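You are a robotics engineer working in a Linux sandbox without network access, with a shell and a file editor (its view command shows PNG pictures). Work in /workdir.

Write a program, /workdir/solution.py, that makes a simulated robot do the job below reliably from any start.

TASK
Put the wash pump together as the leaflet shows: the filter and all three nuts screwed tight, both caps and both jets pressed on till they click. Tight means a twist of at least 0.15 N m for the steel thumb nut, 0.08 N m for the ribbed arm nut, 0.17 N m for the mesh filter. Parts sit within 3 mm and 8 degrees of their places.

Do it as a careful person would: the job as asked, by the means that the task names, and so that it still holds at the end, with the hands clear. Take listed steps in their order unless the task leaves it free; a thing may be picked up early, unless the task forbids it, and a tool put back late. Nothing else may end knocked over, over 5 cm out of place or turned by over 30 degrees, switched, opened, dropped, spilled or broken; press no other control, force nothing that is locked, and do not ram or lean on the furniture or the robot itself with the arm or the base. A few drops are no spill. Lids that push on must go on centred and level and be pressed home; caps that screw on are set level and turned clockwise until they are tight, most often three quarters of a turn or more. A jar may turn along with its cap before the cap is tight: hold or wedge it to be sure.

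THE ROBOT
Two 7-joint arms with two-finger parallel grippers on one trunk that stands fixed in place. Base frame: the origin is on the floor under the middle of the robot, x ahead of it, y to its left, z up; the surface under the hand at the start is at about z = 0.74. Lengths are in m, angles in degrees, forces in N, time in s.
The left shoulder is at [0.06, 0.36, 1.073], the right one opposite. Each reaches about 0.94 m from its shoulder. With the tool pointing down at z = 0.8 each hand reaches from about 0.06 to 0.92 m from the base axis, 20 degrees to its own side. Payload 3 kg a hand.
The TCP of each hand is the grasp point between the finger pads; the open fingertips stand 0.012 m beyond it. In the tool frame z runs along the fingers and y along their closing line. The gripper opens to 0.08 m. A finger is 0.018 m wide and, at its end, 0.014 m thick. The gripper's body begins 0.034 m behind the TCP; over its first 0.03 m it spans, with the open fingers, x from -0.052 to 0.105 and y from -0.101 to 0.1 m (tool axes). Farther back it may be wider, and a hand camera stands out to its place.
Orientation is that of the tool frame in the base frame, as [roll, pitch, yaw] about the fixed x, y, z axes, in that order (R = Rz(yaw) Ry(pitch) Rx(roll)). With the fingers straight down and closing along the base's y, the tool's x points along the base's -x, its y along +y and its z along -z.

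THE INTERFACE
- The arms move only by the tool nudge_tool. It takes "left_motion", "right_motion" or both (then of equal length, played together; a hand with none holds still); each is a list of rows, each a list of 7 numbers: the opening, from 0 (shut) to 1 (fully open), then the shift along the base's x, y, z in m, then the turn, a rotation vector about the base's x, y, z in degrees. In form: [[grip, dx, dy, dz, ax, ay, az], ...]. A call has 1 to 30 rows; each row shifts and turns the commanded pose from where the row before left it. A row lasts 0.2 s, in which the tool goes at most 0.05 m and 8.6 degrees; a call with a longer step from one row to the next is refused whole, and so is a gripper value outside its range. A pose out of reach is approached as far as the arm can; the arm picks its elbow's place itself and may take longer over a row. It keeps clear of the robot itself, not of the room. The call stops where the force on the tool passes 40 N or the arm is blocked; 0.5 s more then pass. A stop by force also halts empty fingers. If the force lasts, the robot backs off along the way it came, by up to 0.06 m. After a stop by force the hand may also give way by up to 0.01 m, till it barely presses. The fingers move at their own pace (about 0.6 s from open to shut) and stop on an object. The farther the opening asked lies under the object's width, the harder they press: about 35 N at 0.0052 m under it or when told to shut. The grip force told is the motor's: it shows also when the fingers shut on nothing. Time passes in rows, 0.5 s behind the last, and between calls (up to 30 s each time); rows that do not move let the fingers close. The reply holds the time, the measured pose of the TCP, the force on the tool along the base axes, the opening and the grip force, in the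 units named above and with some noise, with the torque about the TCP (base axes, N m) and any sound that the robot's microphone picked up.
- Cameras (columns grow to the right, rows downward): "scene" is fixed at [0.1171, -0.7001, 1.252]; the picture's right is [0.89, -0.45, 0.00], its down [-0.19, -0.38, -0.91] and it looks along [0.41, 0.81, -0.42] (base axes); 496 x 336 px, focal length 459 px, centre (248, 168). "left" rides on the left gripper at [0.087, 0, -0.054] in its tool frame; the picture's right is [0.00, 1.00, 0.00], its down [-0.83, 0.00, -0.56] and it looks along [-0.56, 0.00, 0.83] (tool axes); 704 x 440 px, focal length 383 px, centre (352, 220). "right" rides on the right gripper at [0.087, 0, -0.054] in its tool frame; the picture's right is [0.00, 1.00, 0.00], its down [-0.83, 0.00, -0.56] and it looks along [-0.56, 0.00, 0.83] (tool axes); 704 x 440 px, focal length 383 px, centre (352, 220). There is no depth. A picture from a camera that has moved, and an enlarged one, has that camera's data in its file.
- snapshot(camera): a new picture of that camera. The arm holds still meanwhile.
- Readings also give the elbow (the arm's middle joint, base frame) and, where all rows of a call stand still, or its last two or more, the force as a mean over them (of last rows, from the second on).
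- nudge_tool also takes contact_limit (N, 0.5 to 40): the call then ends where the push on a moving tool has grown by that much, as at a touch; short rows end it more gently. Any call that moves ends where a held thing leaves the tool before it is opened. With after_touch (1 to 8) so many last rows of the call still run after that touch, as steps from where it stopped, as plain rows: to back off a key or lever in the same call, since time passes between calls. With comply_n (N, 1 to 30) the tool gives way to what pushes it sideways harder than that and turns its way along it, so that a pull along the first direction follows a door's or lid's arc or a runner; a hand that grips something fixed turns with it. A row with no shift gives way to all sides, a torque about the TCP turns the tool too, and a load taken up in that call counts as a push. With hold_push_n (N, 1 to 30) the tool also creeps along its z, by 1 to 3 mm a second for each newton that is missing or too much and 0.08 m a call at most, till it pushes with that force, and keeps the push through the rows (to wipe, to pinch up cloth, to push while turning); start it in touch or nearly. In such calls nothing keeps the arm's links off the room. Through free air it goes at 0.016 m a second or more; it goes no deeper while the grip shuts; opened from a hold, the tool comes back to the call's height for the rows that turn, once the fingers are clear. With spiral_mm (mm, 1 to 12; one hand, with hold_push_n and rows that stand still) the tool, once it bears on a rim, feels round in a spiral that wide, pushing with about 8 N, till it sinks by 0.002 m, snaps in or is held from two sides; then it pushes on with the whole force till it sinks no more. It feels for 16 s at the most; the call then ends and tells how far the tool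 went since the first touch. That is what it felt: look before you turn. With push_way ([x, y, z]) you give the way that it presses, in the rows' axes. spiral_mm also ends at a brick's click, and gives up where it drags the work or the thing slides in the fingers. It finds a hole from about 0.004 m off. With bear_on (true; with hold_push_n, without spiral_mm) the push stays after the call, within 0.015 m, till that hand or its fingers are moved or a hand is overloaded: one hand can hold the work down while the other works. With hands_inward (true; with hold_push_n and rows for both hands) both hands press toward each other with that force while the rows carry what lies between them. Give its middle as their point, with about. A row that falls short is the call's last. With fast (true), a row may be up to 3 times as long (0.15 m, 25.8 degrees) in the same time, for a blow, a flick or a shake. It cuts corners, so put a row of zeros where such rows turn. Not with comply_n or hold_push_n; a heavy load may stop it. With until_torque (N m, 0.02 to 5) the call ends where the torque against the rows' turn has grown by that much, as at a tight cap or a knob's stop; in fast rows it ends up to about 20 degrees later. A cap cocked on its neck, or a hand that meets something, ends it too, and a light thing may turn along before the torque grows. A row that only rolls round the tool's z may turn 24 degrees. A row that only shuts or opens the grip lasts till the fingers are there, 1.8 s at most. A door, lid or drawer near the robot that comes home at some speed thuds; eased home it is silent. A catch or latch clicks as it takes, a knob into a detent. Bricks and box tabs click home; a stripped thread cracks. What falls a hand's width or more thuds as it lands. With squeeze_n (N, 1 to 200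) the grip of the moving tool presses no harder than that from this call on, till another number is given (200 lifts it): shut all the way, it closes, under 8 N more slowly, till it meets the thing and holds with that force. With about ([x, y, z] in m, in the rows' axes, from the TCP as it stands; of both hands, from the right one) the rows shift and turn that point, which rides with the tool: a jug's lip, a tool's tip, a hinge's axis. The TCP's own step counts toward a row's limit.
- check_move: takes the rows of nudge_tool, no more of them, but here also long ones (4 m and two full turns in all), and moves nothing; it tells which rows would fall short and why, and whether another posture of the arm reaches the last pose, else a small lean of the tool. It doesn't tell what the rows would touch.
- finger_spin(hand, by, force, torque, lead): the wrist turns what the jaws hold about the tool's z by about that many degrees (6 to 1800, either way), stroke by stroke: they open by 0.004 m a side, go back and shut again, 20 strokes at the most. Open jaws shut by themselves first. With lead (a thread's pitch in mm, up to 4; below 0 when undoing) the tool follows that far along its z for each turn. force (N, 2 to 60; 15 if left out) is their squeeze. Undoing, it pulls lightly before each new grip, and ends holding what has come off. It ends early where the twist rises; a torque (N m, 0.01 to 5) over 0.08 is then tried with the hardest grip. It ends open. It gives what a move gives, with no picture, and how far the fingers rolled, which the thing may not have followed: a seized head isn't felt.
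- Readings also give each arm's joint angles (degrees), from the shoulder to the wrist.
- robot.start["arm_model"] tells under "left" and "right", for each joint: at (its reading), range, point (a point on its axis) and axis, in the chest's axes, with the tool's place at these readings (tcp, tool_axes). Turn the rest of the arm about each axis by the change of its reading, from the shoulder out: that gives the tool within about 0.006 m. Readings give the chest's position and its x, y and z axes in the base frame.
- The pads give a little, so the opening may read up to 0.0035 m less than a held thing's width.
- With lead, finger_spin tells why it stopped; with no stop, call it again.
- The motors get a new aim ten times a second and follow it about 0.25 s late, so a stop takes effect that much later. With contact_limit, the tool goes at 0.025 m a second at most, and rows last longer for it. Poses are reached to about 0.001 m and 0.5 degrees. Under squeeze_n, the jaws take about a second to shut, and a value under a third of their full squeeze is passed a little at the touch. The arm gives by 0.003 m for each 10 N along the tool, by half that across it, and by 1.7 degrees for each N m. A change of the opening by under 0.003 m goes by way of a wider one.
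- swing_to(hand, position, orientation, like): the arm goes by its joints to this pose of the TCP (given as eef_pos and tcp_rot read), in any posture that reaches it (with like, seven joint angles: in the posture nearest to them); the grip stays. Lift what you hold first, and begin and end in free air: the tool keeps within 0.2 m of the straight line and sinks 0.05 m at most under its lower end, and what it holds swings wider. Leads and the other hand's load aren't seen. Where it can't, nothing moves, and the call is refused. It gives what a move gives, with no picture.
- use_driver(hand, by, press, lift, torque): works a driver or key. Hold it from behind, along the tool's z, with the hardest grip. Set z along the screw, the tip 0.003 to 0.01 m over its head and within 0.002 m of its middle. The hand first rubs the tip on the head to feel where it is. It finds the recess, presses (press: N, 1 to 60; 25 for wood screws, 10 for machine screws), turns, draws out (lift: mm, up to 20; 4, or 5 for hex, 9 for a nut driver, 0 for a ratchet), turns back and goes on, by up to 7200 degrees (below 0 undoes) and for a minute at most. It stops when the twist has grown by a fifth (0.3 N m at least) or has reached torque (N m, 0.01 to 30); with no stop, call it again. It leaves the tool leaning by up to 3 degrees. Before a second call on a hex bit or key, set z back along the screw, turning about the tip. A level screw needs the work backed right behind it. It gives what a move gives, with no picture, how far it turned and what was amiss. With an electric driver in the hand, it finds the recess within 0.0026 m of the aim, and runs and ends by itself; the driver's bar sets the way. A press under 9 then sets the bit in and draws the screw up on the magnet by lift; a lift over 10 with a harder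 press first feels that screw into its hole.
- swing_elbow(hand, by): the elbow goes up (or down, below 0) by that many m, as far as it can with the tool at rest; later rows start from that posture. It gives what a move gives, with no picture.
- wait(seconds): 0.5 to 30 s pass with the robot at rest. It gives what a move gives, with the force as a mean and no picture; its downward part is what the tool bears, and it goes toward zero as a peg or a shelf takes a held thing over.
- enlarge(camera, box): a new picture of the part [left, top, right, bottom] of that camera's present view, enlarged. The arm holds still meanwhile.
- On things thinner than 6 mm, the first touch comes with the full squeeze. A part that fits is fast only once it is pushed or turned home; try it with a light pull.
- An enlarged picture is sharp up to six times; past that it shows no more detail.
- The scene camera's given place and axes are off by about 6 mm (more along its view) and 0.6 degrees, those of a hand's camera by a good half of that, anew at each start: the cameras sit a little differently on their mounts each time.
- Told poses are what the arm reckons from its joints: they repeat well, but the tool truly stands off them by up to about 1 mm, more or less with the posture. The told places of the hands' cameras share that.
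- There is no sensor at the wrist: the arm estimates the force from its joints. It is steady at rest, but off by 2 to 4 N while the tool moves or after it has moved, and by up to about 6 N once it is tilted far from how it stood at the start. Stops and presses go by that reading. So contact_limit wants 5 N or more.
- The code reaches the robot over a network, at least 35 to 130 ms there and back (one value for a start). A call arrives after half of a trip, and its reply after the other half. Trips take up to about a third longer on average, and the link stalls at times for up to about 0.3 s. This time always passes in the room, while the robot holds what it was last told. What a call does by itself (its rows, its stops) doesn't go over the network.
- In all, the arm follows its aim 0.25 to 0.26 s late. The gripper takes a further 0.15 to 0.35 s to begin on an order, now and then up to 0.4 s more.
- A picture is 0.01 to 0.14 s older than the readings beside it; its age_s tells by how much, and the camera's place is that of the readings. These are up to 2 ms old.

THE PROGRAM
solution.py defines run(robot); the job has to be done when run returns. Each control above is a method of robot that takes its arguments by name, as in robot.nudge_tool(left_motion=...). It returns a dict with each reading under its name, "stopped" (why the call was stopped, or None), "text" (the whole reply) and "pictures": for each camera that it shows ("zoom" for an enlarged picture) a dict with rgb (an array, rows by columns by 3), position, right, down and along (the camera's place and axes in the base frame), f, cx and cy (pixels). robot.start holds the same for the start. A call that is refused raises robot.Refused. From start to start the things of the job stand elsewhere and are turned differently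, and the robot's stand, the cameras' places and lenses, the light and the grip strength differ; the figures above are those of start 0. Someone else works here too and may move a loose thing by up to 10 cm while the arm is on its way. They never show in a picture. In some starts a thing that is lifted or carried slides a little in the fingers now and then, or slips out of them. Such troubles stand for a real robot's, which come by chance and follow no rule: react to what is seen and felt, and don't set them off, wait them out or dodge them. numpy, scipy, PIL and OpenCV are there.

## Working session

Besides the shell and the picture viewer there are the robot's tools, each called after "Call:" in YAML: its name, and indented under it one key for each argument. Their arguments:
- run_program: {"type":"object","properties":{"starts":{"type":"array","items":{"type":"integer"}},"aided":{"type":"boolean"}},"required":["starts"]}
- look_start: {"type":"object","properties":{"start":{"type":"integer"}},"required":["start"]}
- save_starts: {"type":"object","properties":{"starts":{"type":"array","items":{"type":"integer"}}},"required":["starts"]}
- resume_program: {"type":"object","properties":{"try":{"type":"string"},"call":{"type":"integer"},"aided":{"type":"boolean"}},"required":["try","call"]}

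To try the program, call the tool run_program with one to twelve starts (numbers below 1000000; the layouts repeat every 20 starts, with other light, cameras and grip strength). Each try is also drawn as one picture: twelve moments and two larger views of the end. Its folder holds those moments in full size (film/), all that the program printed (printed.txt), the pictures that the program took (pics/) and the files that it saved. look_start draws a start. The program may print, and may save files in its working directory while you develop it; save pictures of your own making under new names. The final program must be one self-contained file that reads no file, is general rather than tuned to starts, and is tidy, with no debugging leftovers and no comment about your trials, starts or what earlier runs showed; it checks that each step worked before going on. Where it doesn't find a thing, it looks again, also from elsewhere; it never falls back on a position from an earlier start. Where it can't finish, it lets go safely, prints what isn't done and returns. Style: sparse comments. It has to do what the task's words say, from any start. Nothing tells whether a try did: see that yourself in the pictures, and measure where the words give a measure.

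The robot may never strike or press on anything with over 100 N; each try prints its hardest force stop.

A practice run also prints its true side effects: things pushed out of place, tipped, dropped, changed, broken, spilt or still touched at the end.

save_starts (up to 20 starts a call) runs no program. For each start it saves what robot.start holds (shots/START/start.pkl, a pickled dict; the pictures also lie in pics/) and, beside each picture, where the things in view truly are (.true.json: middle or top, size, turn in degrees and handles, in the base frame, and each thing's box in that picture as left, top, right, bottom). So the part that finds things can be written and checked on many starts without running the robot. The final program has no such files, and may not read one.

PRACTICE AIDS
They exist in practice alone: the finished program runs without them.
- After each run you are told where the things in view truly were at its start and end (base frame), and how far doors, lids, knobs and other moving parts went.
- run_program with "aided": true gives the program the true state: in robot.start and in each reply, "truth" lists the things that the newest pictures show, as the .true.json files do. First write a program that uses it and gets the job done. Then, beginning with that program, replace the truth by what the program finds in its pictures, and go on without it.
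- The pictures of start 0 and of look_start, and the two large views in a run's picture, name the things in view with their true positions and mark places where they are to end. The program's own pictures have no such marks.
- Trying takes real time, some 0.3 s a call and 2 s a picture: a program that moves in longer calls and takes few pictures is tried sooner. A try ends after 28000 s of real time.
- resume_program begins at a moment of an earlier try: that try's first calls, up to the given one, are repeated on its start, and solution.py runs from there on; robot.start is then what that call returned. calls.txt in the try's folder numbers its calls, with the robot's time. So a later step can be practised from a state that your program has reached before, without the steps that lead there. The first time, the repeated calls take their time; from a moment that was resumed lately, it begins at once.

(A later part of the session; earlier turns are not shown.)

Call:
run_program:
  starts: [0,1,3,4]
  aided: true

```text
start 0: the program ran to its end; ended at 667 s after 453 calls; force stops 0; side effects: none; picture: runs/024_start0/film.png
truly, at the start (base frame, m): pump housing middle [0.512, 0.054, 0.764], turned -87.0 degrees; shaft seal middle [0.574, 0.256, 0.744], turned 44.0 degrees; pump impeller middle [0.638, 0.229, 0.75], turned -102.0 degrees; pump cover middle [0.446, 0.29, 0.778], turned -16.0 degrees; thrust ring middle [0.64, 0.317, 0.745], turned 58.0 degrees; spare spray arm middle [0.34, 0.072, 0.749], turned -59.0 degrees; drain valve middle [0.549, 0.182, 0.757], turned 37.0 degrees; coarse strainer middle [0.4, -0.098, 0.759], turned 111.0 degrees; impeller cap middle [0.528, 0.229, 0.745], turned -134.0 degrees; steel thumb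 nut middle [0.671, -0.217, 0.749], turned -160.0 degrees; steel thumb nut middle [0.624, -0.064, 0.749], turned -11.0 degrees; ribbed arm nut middle [0.402, -0.179, 0.748], turned 88.0 degrees; spray jet middle [0.341, -0.16, 0.746], turned 159.0 degrees; spray jet middle [0.3, -0.062, 0.746], turned -144.0 degrees; valve cap middle [0.631, 0.095, 0.752], turned -177.0 degrees; mesh filter middle [0.491, -0.11, 0.763], turned -57.0 degrees
truly, at the end (base frame, m): pump housing middle [0.512, 0.053, 0.764], turned -89.0 degrees; pump impeller middle [0.638, 0.229, 0.75], turned -102.0 degrees; pump cover middle [0.502, 0.088, 0.808], turned -88.0 degrees; thrust ring middle [0.502, 0.088, 0.815], turned 23.0 degrees; spare spray arm middle [0.502, 0.088, 0.828], turned -82.0 degrees; drain valve middle [0.549, 0.182, 0.757], turned 37.0 degrees; coarse strainer middle [0.4, -0.098, 0.759], turned 111.0 degrees; impeller cap middle [0.528, 0.229, 0.745], turned -134.0 degrees; steel thumb nut middle [0.671, -0.217, 0.749], turned -160.0 degrees; steel thumb nut middle [0.624, -0.064, 0.749], turned -11.0 degrees; ribbed arm nut middle [0.502, 0.088, 0.844], turned -21.0 degrees; spray jet middle [0.341, -0.16, 0.746], turned 159.0 degrees; spray jet middle [0.3, -0.062, 0.746], turned -144.0 degrees; valve cap middle [0.631, 0.095, 0.752], turned -177.0 degrees; mesh filter middle [0.479, -0.003, 0.773], turned -128.0 degrees; swing spout middle [0.36, 0.654, 0.783], turned 0.0 degrees
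ok   seal l over -0.0 call 64 t92 real 123
cover: something has moved
ok   cover l over -0.9 call 102 t144 real 203
ok   filter r over 0.1 call 207 t274 real 406
thrust ring: something has moved
ok   thrust ring l over -0.1 call 247 t330 real 482
ok   spray arm l over 0.1 call 270 t355 real 522
arm nut: the arm nut is not where it was
arm nut: the arm does not reach
ok   arm nut r over 0.2 call 451 t660 real 1140
The pump is put together.

start 1: the program ran to its end; ended at 1137 s after 695 calls; force stops 0; side effects: none; picture: runs/024_start1/film.png
truly, at the start (base frame, m): pump housing middle [0.566, -0.104, 0.764], turned -78.0 degrees; shaft seal middle [0.418, 0.201, 0.744], turned -108.0 degrees; pump impeller middle [0.475, 0.063, 0.75], turned -22.0 degrees; pump cover middle [0.553, 0.182, 0.778], turned 138.0 degrees; thrust ring middle [0.331, -0.284, 0.745], turned 134.0 degrees; spare spray arm middle [0.289, 0.182, 0.749], turned -99.0 degrees; drain valve middle [0.614, -0.239, 0.757], turned 147.0 degrees; coarse strainer middle [0.48, -0.321, 0.759], turned 125.0 degrees; impeller cap middle [0.354, -0.034, 0.745], turned -98.0 degrees; steel thumb nut middle [0.409, -0.257, 0.749], turned -118.0 degrees; steel thumb nut middle [0.418, -0.05, 0.749], turned 36.0 degrees; ribbed arm nut middle [0.383, 0.036, 0.748], turned 106.0 degrees; spray jet middle [0.276, -0.183, 0.746], turned 153.0 degrees; spray jet middle [0.576, -0.286, 0.746], turned 123.0 degrees; valve cap middle [0.366, -0.186, 0.752], turned 50.0 degrees; mesh filter middle [0.614, 0.05, 0.763], turned 90.0 degrees
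truly, at the end (base frame, m): pump housing middle [0.561, -0.113, 0.764], turned -103.0 degrees; pump cover middle [0.559, -0.077, 0.808], turned 76.0 degrees; thrust ring middle [0.559, -0.077, 0.815], turned 159.0 degrees; spare spray arm middle [0.559, -0.077, 0.828], turned -92.0 degrees; coarse strainer middle [0.515, -0.159, 0.795], turned 123.0 degrees; steel thumb nut middle [0.606, -0.088, 0.783], turned 166.0 degrees; steel thumb nut middle [0.512, -0.066, 0.783], turned 113.0 degrees; ribbed arm nut middle [0.559, -0.077, 0.844], turned -31.0 degrees; spray jet middle [0.574, -0.008, 0.749], turned -24.0 degrees; spray jet middle [0.508, 0.018, 0.746], turned 31.0 degrees; valve cap middle [0.577, -0.181, 0.782], turned 15.0 degrees; mesh filter middle [0.515, -0.159, 0.773], turned -65.0 degrees; swing spout middle [0.36, 0.504, 0.783], turned 0.0 degrees; wooden spout rest middle [0.36, 0.504, 0.76], turned 0.0 degrees; ribbed spout cap middle [0.44, 0.43, 0.751], turned -90.0 degrees; nylon ring middle [0.44, 0.505, 0.744], turned -90.0 degrees
seal: the views of the housing do not agree
seal: the views of the housing do not agree
ok   seal l over 0.2 call 118 t174 real 232
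ok   impeller l over 0.3 call 140 t196 real 270
ok   impeller cap r over 0.2 call 169 t233 real 330
ok   cover l over -0.1 call 192 t259 real 371
ok   thumb nut r over -0.2 call 251 t407 real 617
ok   thumb nut r over 0.0 call 310 t549 real 931
ok   valve r over -0.3 call 333 t574 real 988
ok   valve cap r over 0.1 call 360 t601 real 1050
ok   filter r over 0.5 call 394 t652 real 1157
ok   strainer r over 0.1 call 415 t672 real 1201
ok   thrust ring r over -0.1 call 436 t696 real 1253
ok   spray arm l over 0.1 call 459 t724 real 1307
ok   arm nut r over -0.4 call 504 t854 real 1656
jet: the housing is not where it was
jet: the arm does not reach
jet: the jet is not on the pump
jet: the arm does not reach
jet: the jet is not on the pump
jet: the hand met something
jet: the hand met something
FAIL jet l over -0.4 call 693 t1132 real 2204
Not done: jet, jet

start 3: the program ran to its end; ended at 1346 s after 760 calls; force stops 0; side effects: none; picture: runs/024_start3/film.png
truly, at the start (base frame, m): pump housing middle [0.525, 0.0, 0.764], turned -90.0 degrees; shaft seal middle [0.509, 0.313, 0.744], turned -74.0 degrees; pump impeller middle [0.328, -0.19, 0.75], turned -1.0 degrees; pump cover middle [0.451, 0.155, 0.778], turned 85.0 degrees; thrust ring middle [0.341, 0.137, 0.745], turned -110.0 degrees; spare spray arm middle [0.378, 0.0, 0.749], turned -89.0 degrees; drain valve middle [0.435, -0.13, 0.757], turned 158.0 degrees; coarse strainer middle [0.603, -0.152, 0.759], turned 153.0 degrees; impeller cap middle [0.443, 0.266, 0.745], turned 20.0 degrees; steel thumb nut middle [0.27, -0.096, 0.749], turned -176.0 degrees; steel thumb nut middle [0.392, -0.24, 0.749], turned -29.0 degrees; ribbed arm nut middle [0.338, 0.193, 0.748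], turned 92.0 degrees; spray jet middle [0.264, -0.15, 0.746], turned -28.0 degrees; spray jet middle [0.314, 0.054, 0.746], turned 10.0 degrees; valve cap middle [0.617, 0.26, 0.752], turned 4.0 degrees; mesh filter middle [0.494, -0.219, 0.763], turned 8.0 degrees
truly, at the end (base frame, m): pump housing middle [0.524, -0.005, 0.764], turned -103.0 degrees; pump cover middle [0.523, 0.032, 0.808], turned 77.0 degrees; thrust ring middle [0.522, 0.031, 0.815], turned -126.0 degrees; spare spray arm middle [0.522, 0.032, 0.828], turned -99.0 degrees; coarse strainer middle [0.479, -0.051, 0.795], turned 163.0 degrees; steel thumb nut middle [0.569, 0.021, 0.783], turned 75.0 degrees; steel thumb nut middle [0.475, 0.042, 0.783], turned -72.0 degrees; ribbed arm nut middle [0.523, 0.032, 0.844], turned -9.0 degrees; spray jet middle [0.535, 0.113, 0.836], turned -39.0 degrees; spray jet middle [0.507, -0.045, 0.84], turned -30.0 degrees; valve cap middle [0.541, -0.072, 0.782], turned -85.0 degrees; mesh filter middle [0.479, -0.051, 0.773], turned -128.0 degrees; swing spout middle [0.36, 0.604, 0.783], turned 0.0 degrees; ribbed spout cap middle [0.44, 0.53, 0.751], turned -90.0 degrees; knurled bonnet nut middle [0.425, 0.425, 0.747], turned -90.0 degrees; rubber seat middle [0.35, 0.425, 0.745], turned -90.0 degrees
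seal: the seal is not where it was
ok   seal l over 0.1 call 85 t135 real 180
ok   impeller r over 0.4 call 109 t173 real 234
impeller cap: something has moved
ok   impeller cap l over 0.2 call 155 t240 real 339
cover: something has moved
ok   cover l over -0.1 call 193 t294 real 416
ok   thumb nut r over -0.4 call 259 t463 real 704
thumb nut: something has moved
ok   thumb nut l over 0.5 call 333 t637 real 1071
ok   valve r over -0.2 call 357 t672 real 1127
valve cap: something has moved
ok   valve cap l over -0.5 call 405 t738 real 1255
ok   filter r over 0.6 call 440 t803 real 1388
ok   strainer r over -0.0 call 461 t825 real 1432
thrust ring: something has moved
ok   thrust ring l over -0.2 call 501 t884 real 1536
ok   spray arm r over 0.0 call 525 t920 real 1594
arm nut: something has moved
ok   arm nut l over 0.7 call 588 t1084 real 2001
jet: something has moved
ok   jet r over -0.2 call 636 t1153 real 2116
jet: the arm does not reach
jet: the jet is not on the pump
jet: no jet is to be seen
jet: no jet is to be seen
jet: no jet is to be seen
jet: no jet is to be seen
jet: no jet is to be seen
FAIL jet l over -0.2 call 759 t1338 real 2557
The pump is put together.

start 4: the program ran to its end; ended at 652 s after 453 calls; force stops 0; side effects: none; picture: runs/024_start4/film.png
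truly, at the start (base frame, m): pump housing middle [0.479, 0.007, 0.764], turned -171.0 degrees; shaft seal middle [0.546, 0.128, 0.744], turned 13.0 degrees; pump impeller middle [0.588, 0.305, 0.75], turned 159.0 degrees; pump cover middle [0.369, 0.24, 0.778], turned 115.0 degrees; thrust ring middle [0.376, 0.145, 0.745], turned -160.0 degrees; spare spray arm middle [0.289, 0.012, 0.749], turned -111.0 degrees; drain valve middle [0.584, 0.159, 0.757], turned 164.0 degrees; coarse strainer middle [0.617, -0.184, 0.759], turned -88.0 degrees; impeller cap middle [0.479, 0.249, 0.745], turned 53.0 degrees; steel thumb nut middle [0.444, -0.228, 0.749], turned -34.0 degrees; steel thumb nut middle [0.511, -0.126, 0.749], turned -15.0 degrees; ribbed arm nut middle [0.273, -0.252, 0.748], turned 173.0 degrees; spray jet middle [0.388, -0.138, 0.746], turned 107.0 degrees; spray jet middle [0.517, -0.188, 0.746], turned -109.0 degrees; valve cap middle [0.641, -0.022, 0.752], turned 27.0 degrees; mesh filter middle [0.317, -0.183, 0.763], turned -117.0 degrees
truly, at the end (base frame, m): pump housing middle [0.476, 0.0, 0.764], turned 180.0 degrees; pump impeller middle [0.588, 0.305, 0.75], turned 159.0 degrees; pump cover middle [0.511, 0.009, 0.808], turned 0.0 degrees; thrust ring middle [0.511, 0.009, 0.815], turned -125.0 degrees; spare spray arm middle [0.511, 0.009, 0.828], turned 7.0 degrees; drain valve middle [0.584, 0.159, 0.757], turned 164.0 degrees; coarse strainer middle [0.617, -0.184, 0.759], turned -88.0 degrees; impeller cap middle [0.479, 0.249, 0.745], turned 53.0 degrees; steel thumb nut middle [0.444, -0.228, 0.749], turned -34.0 degrees; steel thumb nut middle [0.511, -0.126, 0.749], turned -15.0 degrees; ribbed arm nut middle [0.511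, 0.009, 0.844], turned 110.0 degrees; spray jet middle [0.388, -0.138, 0.746], turned 107.0 degrees; spray jet middle [0.517, -0.188, 0.746], turned -109.0 degrees; valve cap middle [0.641, -0.022, 0.752], turned 27.0 degrees; mesh filter middle [0.421, 0.034, 0.773], turned 49.0 degrees; soap pump middle [0.62, -0.495, 0.808], turned -90.0 degrees
ok   seal l over -0.1 call 64 t89 real 116
cover: something has moved
ok   cover l over -0.2 call 102 t140 real 192
filter: it left the fingers
ok   filter r over -0.0 call 231 t309 real 448
thrust ring: something has moved
ok   thrust ring l over -0.7 call 270 t361 real 518
spray arm: something has moved
ok   spray arm l over 0.5 call 310 t416 real 588
arm nut: the arm does not reach
ok   arm nut l over -0.1 call 452 t649 real 1088
The pump is put together.
```

```bash
cd /workdir; for s in 0 4; do echo "== $s"; grep EXP runs/024_start$s/log.txt | sed 's/TRUE//g; s/ tilt 0//g; s/^ *[0-9]* t[0-9]* EXP//' | awk '/squeeze/{printf "%s",$0; next} {print}' | sed 's/ | housing ([0-9 -]* yaw/ H/; s/      ([0-9 -]* yaw/ ->/' | cut -c1-130 | awk 'NR<=5 || /squeeze|start/ || NR%4==0'; done
```

```text
== 0
 start (480 -4 751 yaw -82) H -87) arm 
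 0 (480 -4 750 yaw -125) H -87) arm 
 1 (480 -2 750 yaw -134) H -89) arm 
 squeeze 6 th 0.12 stop turned 1 dT 0.00 gf 7.3 [] -> -134) H -89) arm 
 squeeze 6 th 0.2 stop turned 10 dT -0.04 gf 6.9 [] -> -133) H -89) arm 
 squeeze 9 th 0.12 stop turned 3 dT -0.31 gf 8.2 [] -> -133) H -89) arm 
 squeeze 9 th 0.2 stop turned 18 dT -0.05 gf 7.7 [] -> -134) H -89) arm 
 squeeze 12 th 0.12 stop turned 1 dT 0.02 gf 10.4 [] -> -134) H -89) arm 
 squeeze 12 th 0.2 stop turned 12 dT -0.06 gf 7.8 [] -> -132) H -89) arm 
 squeeze 16 th 0.12 stop turned 0 dT -0.14 gf 13.7 [] -> -134) H -89) arm 
 squeeze 16 th 0.2 stop turned 2 dT -0.16 gf 13.5 [] -> -135) H -89) arm 
 squeeze 20 th 0.12 stop turned 0 dT -0.21 gf 19.1 [] -> -132) H -89) arm 
 squeeze 20 th 0.2 stop turned 1 dT -0.12 gf 21.0 [] -> -128) H -89) arm 
 squeeze 26 th 0.12 stop turned 1 dT -0.19 gf 19.1 [] -> -130) H -89) arm 
 squeeze 26 th 0.2 stop turned 0 dT -0.22 gf 22.3 [] -> -129) H -89) arm 
 squeeze 35 th 0.12 stop turned 1 dT -0.14 gf 35.0 [] -> -131) H -89) arm 
 squeeze 35 th 0.2 stop turned 2 dT -0.08 gf 34.8 [] -> -128) H -89) arm 
 start (501 88 845 yaw -31) H -89) arm 20 yaw -89)
 1 (502 88 844 yaw 170) H -89) arm 20 yaw -89)
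 5 (502 88 842 yaw -149) H -89) arm 20 yaw -88)
 9 (502 88 841 yaw -108) H -89) arm 20 yaw -87)
 13 (502 87 839 yaw -69) H -89) arm 20 yaw -87)
 17 (502 88 838 yaw -28) H -89) arm 20 yaw -86)
 21 (502 88 836 yaw 12) H -89) arm 20 yaw -85)
 squeeze 6 th 0.12 stop turned 37 dT 0.02 gf 4.6 [] -> -25) H -89) arm 20 yaw -83)
 squeeze 6 th 0.2 - turned 48 dT 0.00 gf 7.4 [] -> -27) H -89) arm 20 yaw -84)
 squeeze 9 th 0.12 stop turned 4 dT -0.03 gf 10.1 [] -> -23) H -89) arm 20 yaw -82)
 squeeze 9 th 0.2 - turned 48 dT 0.12 gf 10.2 [] -> -27) H -89) arm 20 yaw -84)
 squeeze 12 th 0.12 stop turned 3 dT 0.02 gf 10.9 [] -> -24) H -89) arm 20 yaw -82)
 squeeze 12 th 0.2 - turned 48 dT -0.03 gf 10.8 [] -> -27) H -89) arm 20 yaw -84)
 squeeze 16 th 0.12 stop turned 4 dT 0.04 gf 14.2 [] -> -23) H -89) arm 20 yaw -82)
 squeeze 16 th 0.2 stop turned 31 dT -0.01 gf 14.7 [] -> -23) H -89) arm 20 yaw -82)
 squeeze 20 th 0.12 stop turned 6 dT 0.05 gf 18.2 [] -> -20) H -89) arm 20 yaw -82)
 squeeze 20 th 0.2 stop turned 15 dT 0.09 gf 18.7 [] -> -23) H -89) arm 20 yaw -82)
 squeeze 26 th 0.12 stop turned 6 dT -0.03 gf 19.4 [] -> -22) H -89) arm 20 yaw -82)
 squeeze 26 th 0.2 stop turned 11 dT 0.02 gf 19.5 [] -> -19) H -89) arm 20 yaw -82)
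 squeeze 35 th 0.12 stop turned 10 dT 0.05 gf 35.3 [] -> -24) H -89) arm 20 yaw -82)
 squeeze 35 th 0.2 stop turned 5 dT 0.00 gf 34.9 [] -> -21) H -89) arm 20 yaw -82)
== 4
 start (419 34 751 yaw 120) H -172) arm 
 0 (420 33 750 yaw 53) H -174) arm 
 squeeze 6 th 0.12 stop turned 0 dT 0.03 gf 6.3 [] -> 53) H -174) arm 
 squeeze 6 th 0.2 stop turned 0 dT -0.12 gf 8.1 [] -> 53) H -174) arm 
 squeeze 9 th 0.12 stop turned 1 dT 0.04 gf 6.2 [] -> 52) H -174) arm 
 squeeze 9 th 0.2 stop turned 1 dT -0.03 gf 9.7 [] -> 53) H -174) arm 
 squeeze 12 th 0.12 stop turned 0 dT -0.11 gf 11.2 [] -> 52) H -174) arm 
 squeeze 12 th 0.2 stop turned 1 dT -0.08 gf 11.3 [] -> 52) H -174) arm 
 squeeze 16 th 0.12 stop turned 0 dT -0.31 gf 14.1 [] -> 52) H -175) arm 
 squeeze 16 th 0.2 stop turned 0 dT -0.11 gf 14.3 [] -> 52) H -175) arm 
 squeeze 20 th 0.12 stop turned 0 dT -0.06 gf 18.8 [] -> 52) H -175) arm 
 squeeze 20 th 0.2 stop turned 0 dT -0.19 gf 18.8 [] -> 52) H -175) arm 
 squeeze 26 th 0.12 stop turned 0 dT -0.22 gf 21.4 [] -> 51) H -177) arm 
 squeeze 26 th 0.2 stop turned 0 dT -0.11 gf 22.6 [] -> 51) H -178) arm 
 squeeze 35 th 0.12 stop turned 2 dT -0.15 gf 37.5 [] -> 50) H -180) arm 
 squeeze 35 th 0.2 stop turned 1 dT 0.03 gf 37.4 [] -> 49) H 180) arm 
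 start (511 9 845 yaw 106) H 180) arm 820 yaw -1)
 2 (512 10 843 yaw -174) H 180) arm  820 yaw 1)
 6 (512 10 842 yaw 161) H 180) arm  820 yaw 3)
 10 (512 10 840 yaw 137) H 180) arm  820 yaw 5)
 squeeze 6 th 0.12 - turned 61 dT 0.08 gf 7.7 [] -> -1) H 180) arm  820 yaw 5)
 squeeze 6 th 0.2 - turned 48 dT 0.00 gf 8.1 [] -> -49) H 180) arm  820 yaw 5)
 squeeze 9 th 0.12 - turned 48 dT -0.03 gf 9.5 [] -> -97) H 180) arm  820 yaw 5)
 squeeze 9 th 0.2 - turned 48 dT 0.01 gf 9.3 [] -> -145) H 180) arm  820 yaw 5)
 squeeze 12 th 0.12 - turned 48 dT 0.07 gf 10.6 [] -> 167) H 180) arm  820 yaw 6)
 squeeze 12 th 0.2 - turned 48 dT -0.01 gf 9.8 [] -> 120) H 180) arm  820 yaw 6)
 squeeze 16 th 0.12 - turned 48 dT 0.02 gf 14.0 [] -> 72) H 180) arm  820 yaw 6)
 squeeze 16 th 0.2 - turned 48 dT -0.12 gf 14.8 [] -> 24) H 180) arm  820 yaw 5)
 squeeze 20 th 0.12 - turned 48 dT -0.09 gf 18.3 [] -> -24) H 180) arm  820 yaw 5)
 squeeze 20 th 0.2 - turned 48 dT -0.15 gf 18.5 [] -> -72) H 180) arm  820 yaw 5)
 squeeze 26 th 0.12 - turned 48 dT -0.04 gf 21.8 [] -> -120) H 180) arm  820 yaw 5)
 squeeze 26 th 0.2 - turned 48 dT -0.07 gf 21.0 [] -> -168) H 180) arm  820 yaw 5)
 squeeze 35 th 0.12 - turned 48 dT 0.16 gf 37.8 [] -> 144) H 180) arm  820 yaw 5)
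 squeeze 35 th 0.2 stop turned 38 dT -0.01 gf 38.5 [] -> 110) H 180) arm  820 yaw 7)
```

```bash
cd /workdir && ls && ls runs | tail -20 && wc -l src/* dev/*.py && cat build.sh
```

```text
__pycache__
build.sh
dev
devlib.py
mk.sh
mont.py
pics
runs
shots
solution.py
src
start0
truthlib.py
020_start34
020_start35
020_start36
020_start37
020_start38
020_start39
021_start0
021_start1
021_start2
021_start3
022_start0
022_start1
022_start2
022_start3
023_start0
023_start2
024_start0
024_start1
024_start3
024_start4
   276 src/a_geom.py
   176 src/b_view.py
   141 src/c_hand.py
   100 src/d_find.py
    93 src/e_plan.py
   549 src/f_job.py
    19 dev/c1.py
    17 dev/c2.py
    22 dev/c3.py
    23 dev/e1.py
    23 dev/g1.py
    15 dev/g2.py
    52 dev/g3.py
    20 dev/h1.py
    43 dev/h2.py
    29 dev/h3.py
    35 dev/hooks.py
    83 dev/log.py
    38 dev/meas.py
    35 dev/mock.py
    36 dev/p1.py
    85 dev/proto.py
    57 dev/shapes.py
    14 dev/sv.py
    38 dev/x1.py
    17 dev/x10.py
    15 dev/x11.py
    18 dev/x2.py
    11 dev/x3.py
    28 dev/x4.py
    12 dev/x5.py
    15 dev/x6.py
    14 dev/x7.py
    13 dev/x8.py
    24 dev/x9.py
  2186 total
#!/bin/bash
# ./build.sh        final program;  ./build.sh dev [extra.py ...]   with logs
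cd /workdir
if [ "$1" = dev ]; then shift; cat src/*.py dev/hooks.py dev/log.py "$@" > solution.py; else cat src/*.py > solution.py; fi
python3 -c "import ast;ast.parse(open('solution.py').read())" && wc -l solution.py
```

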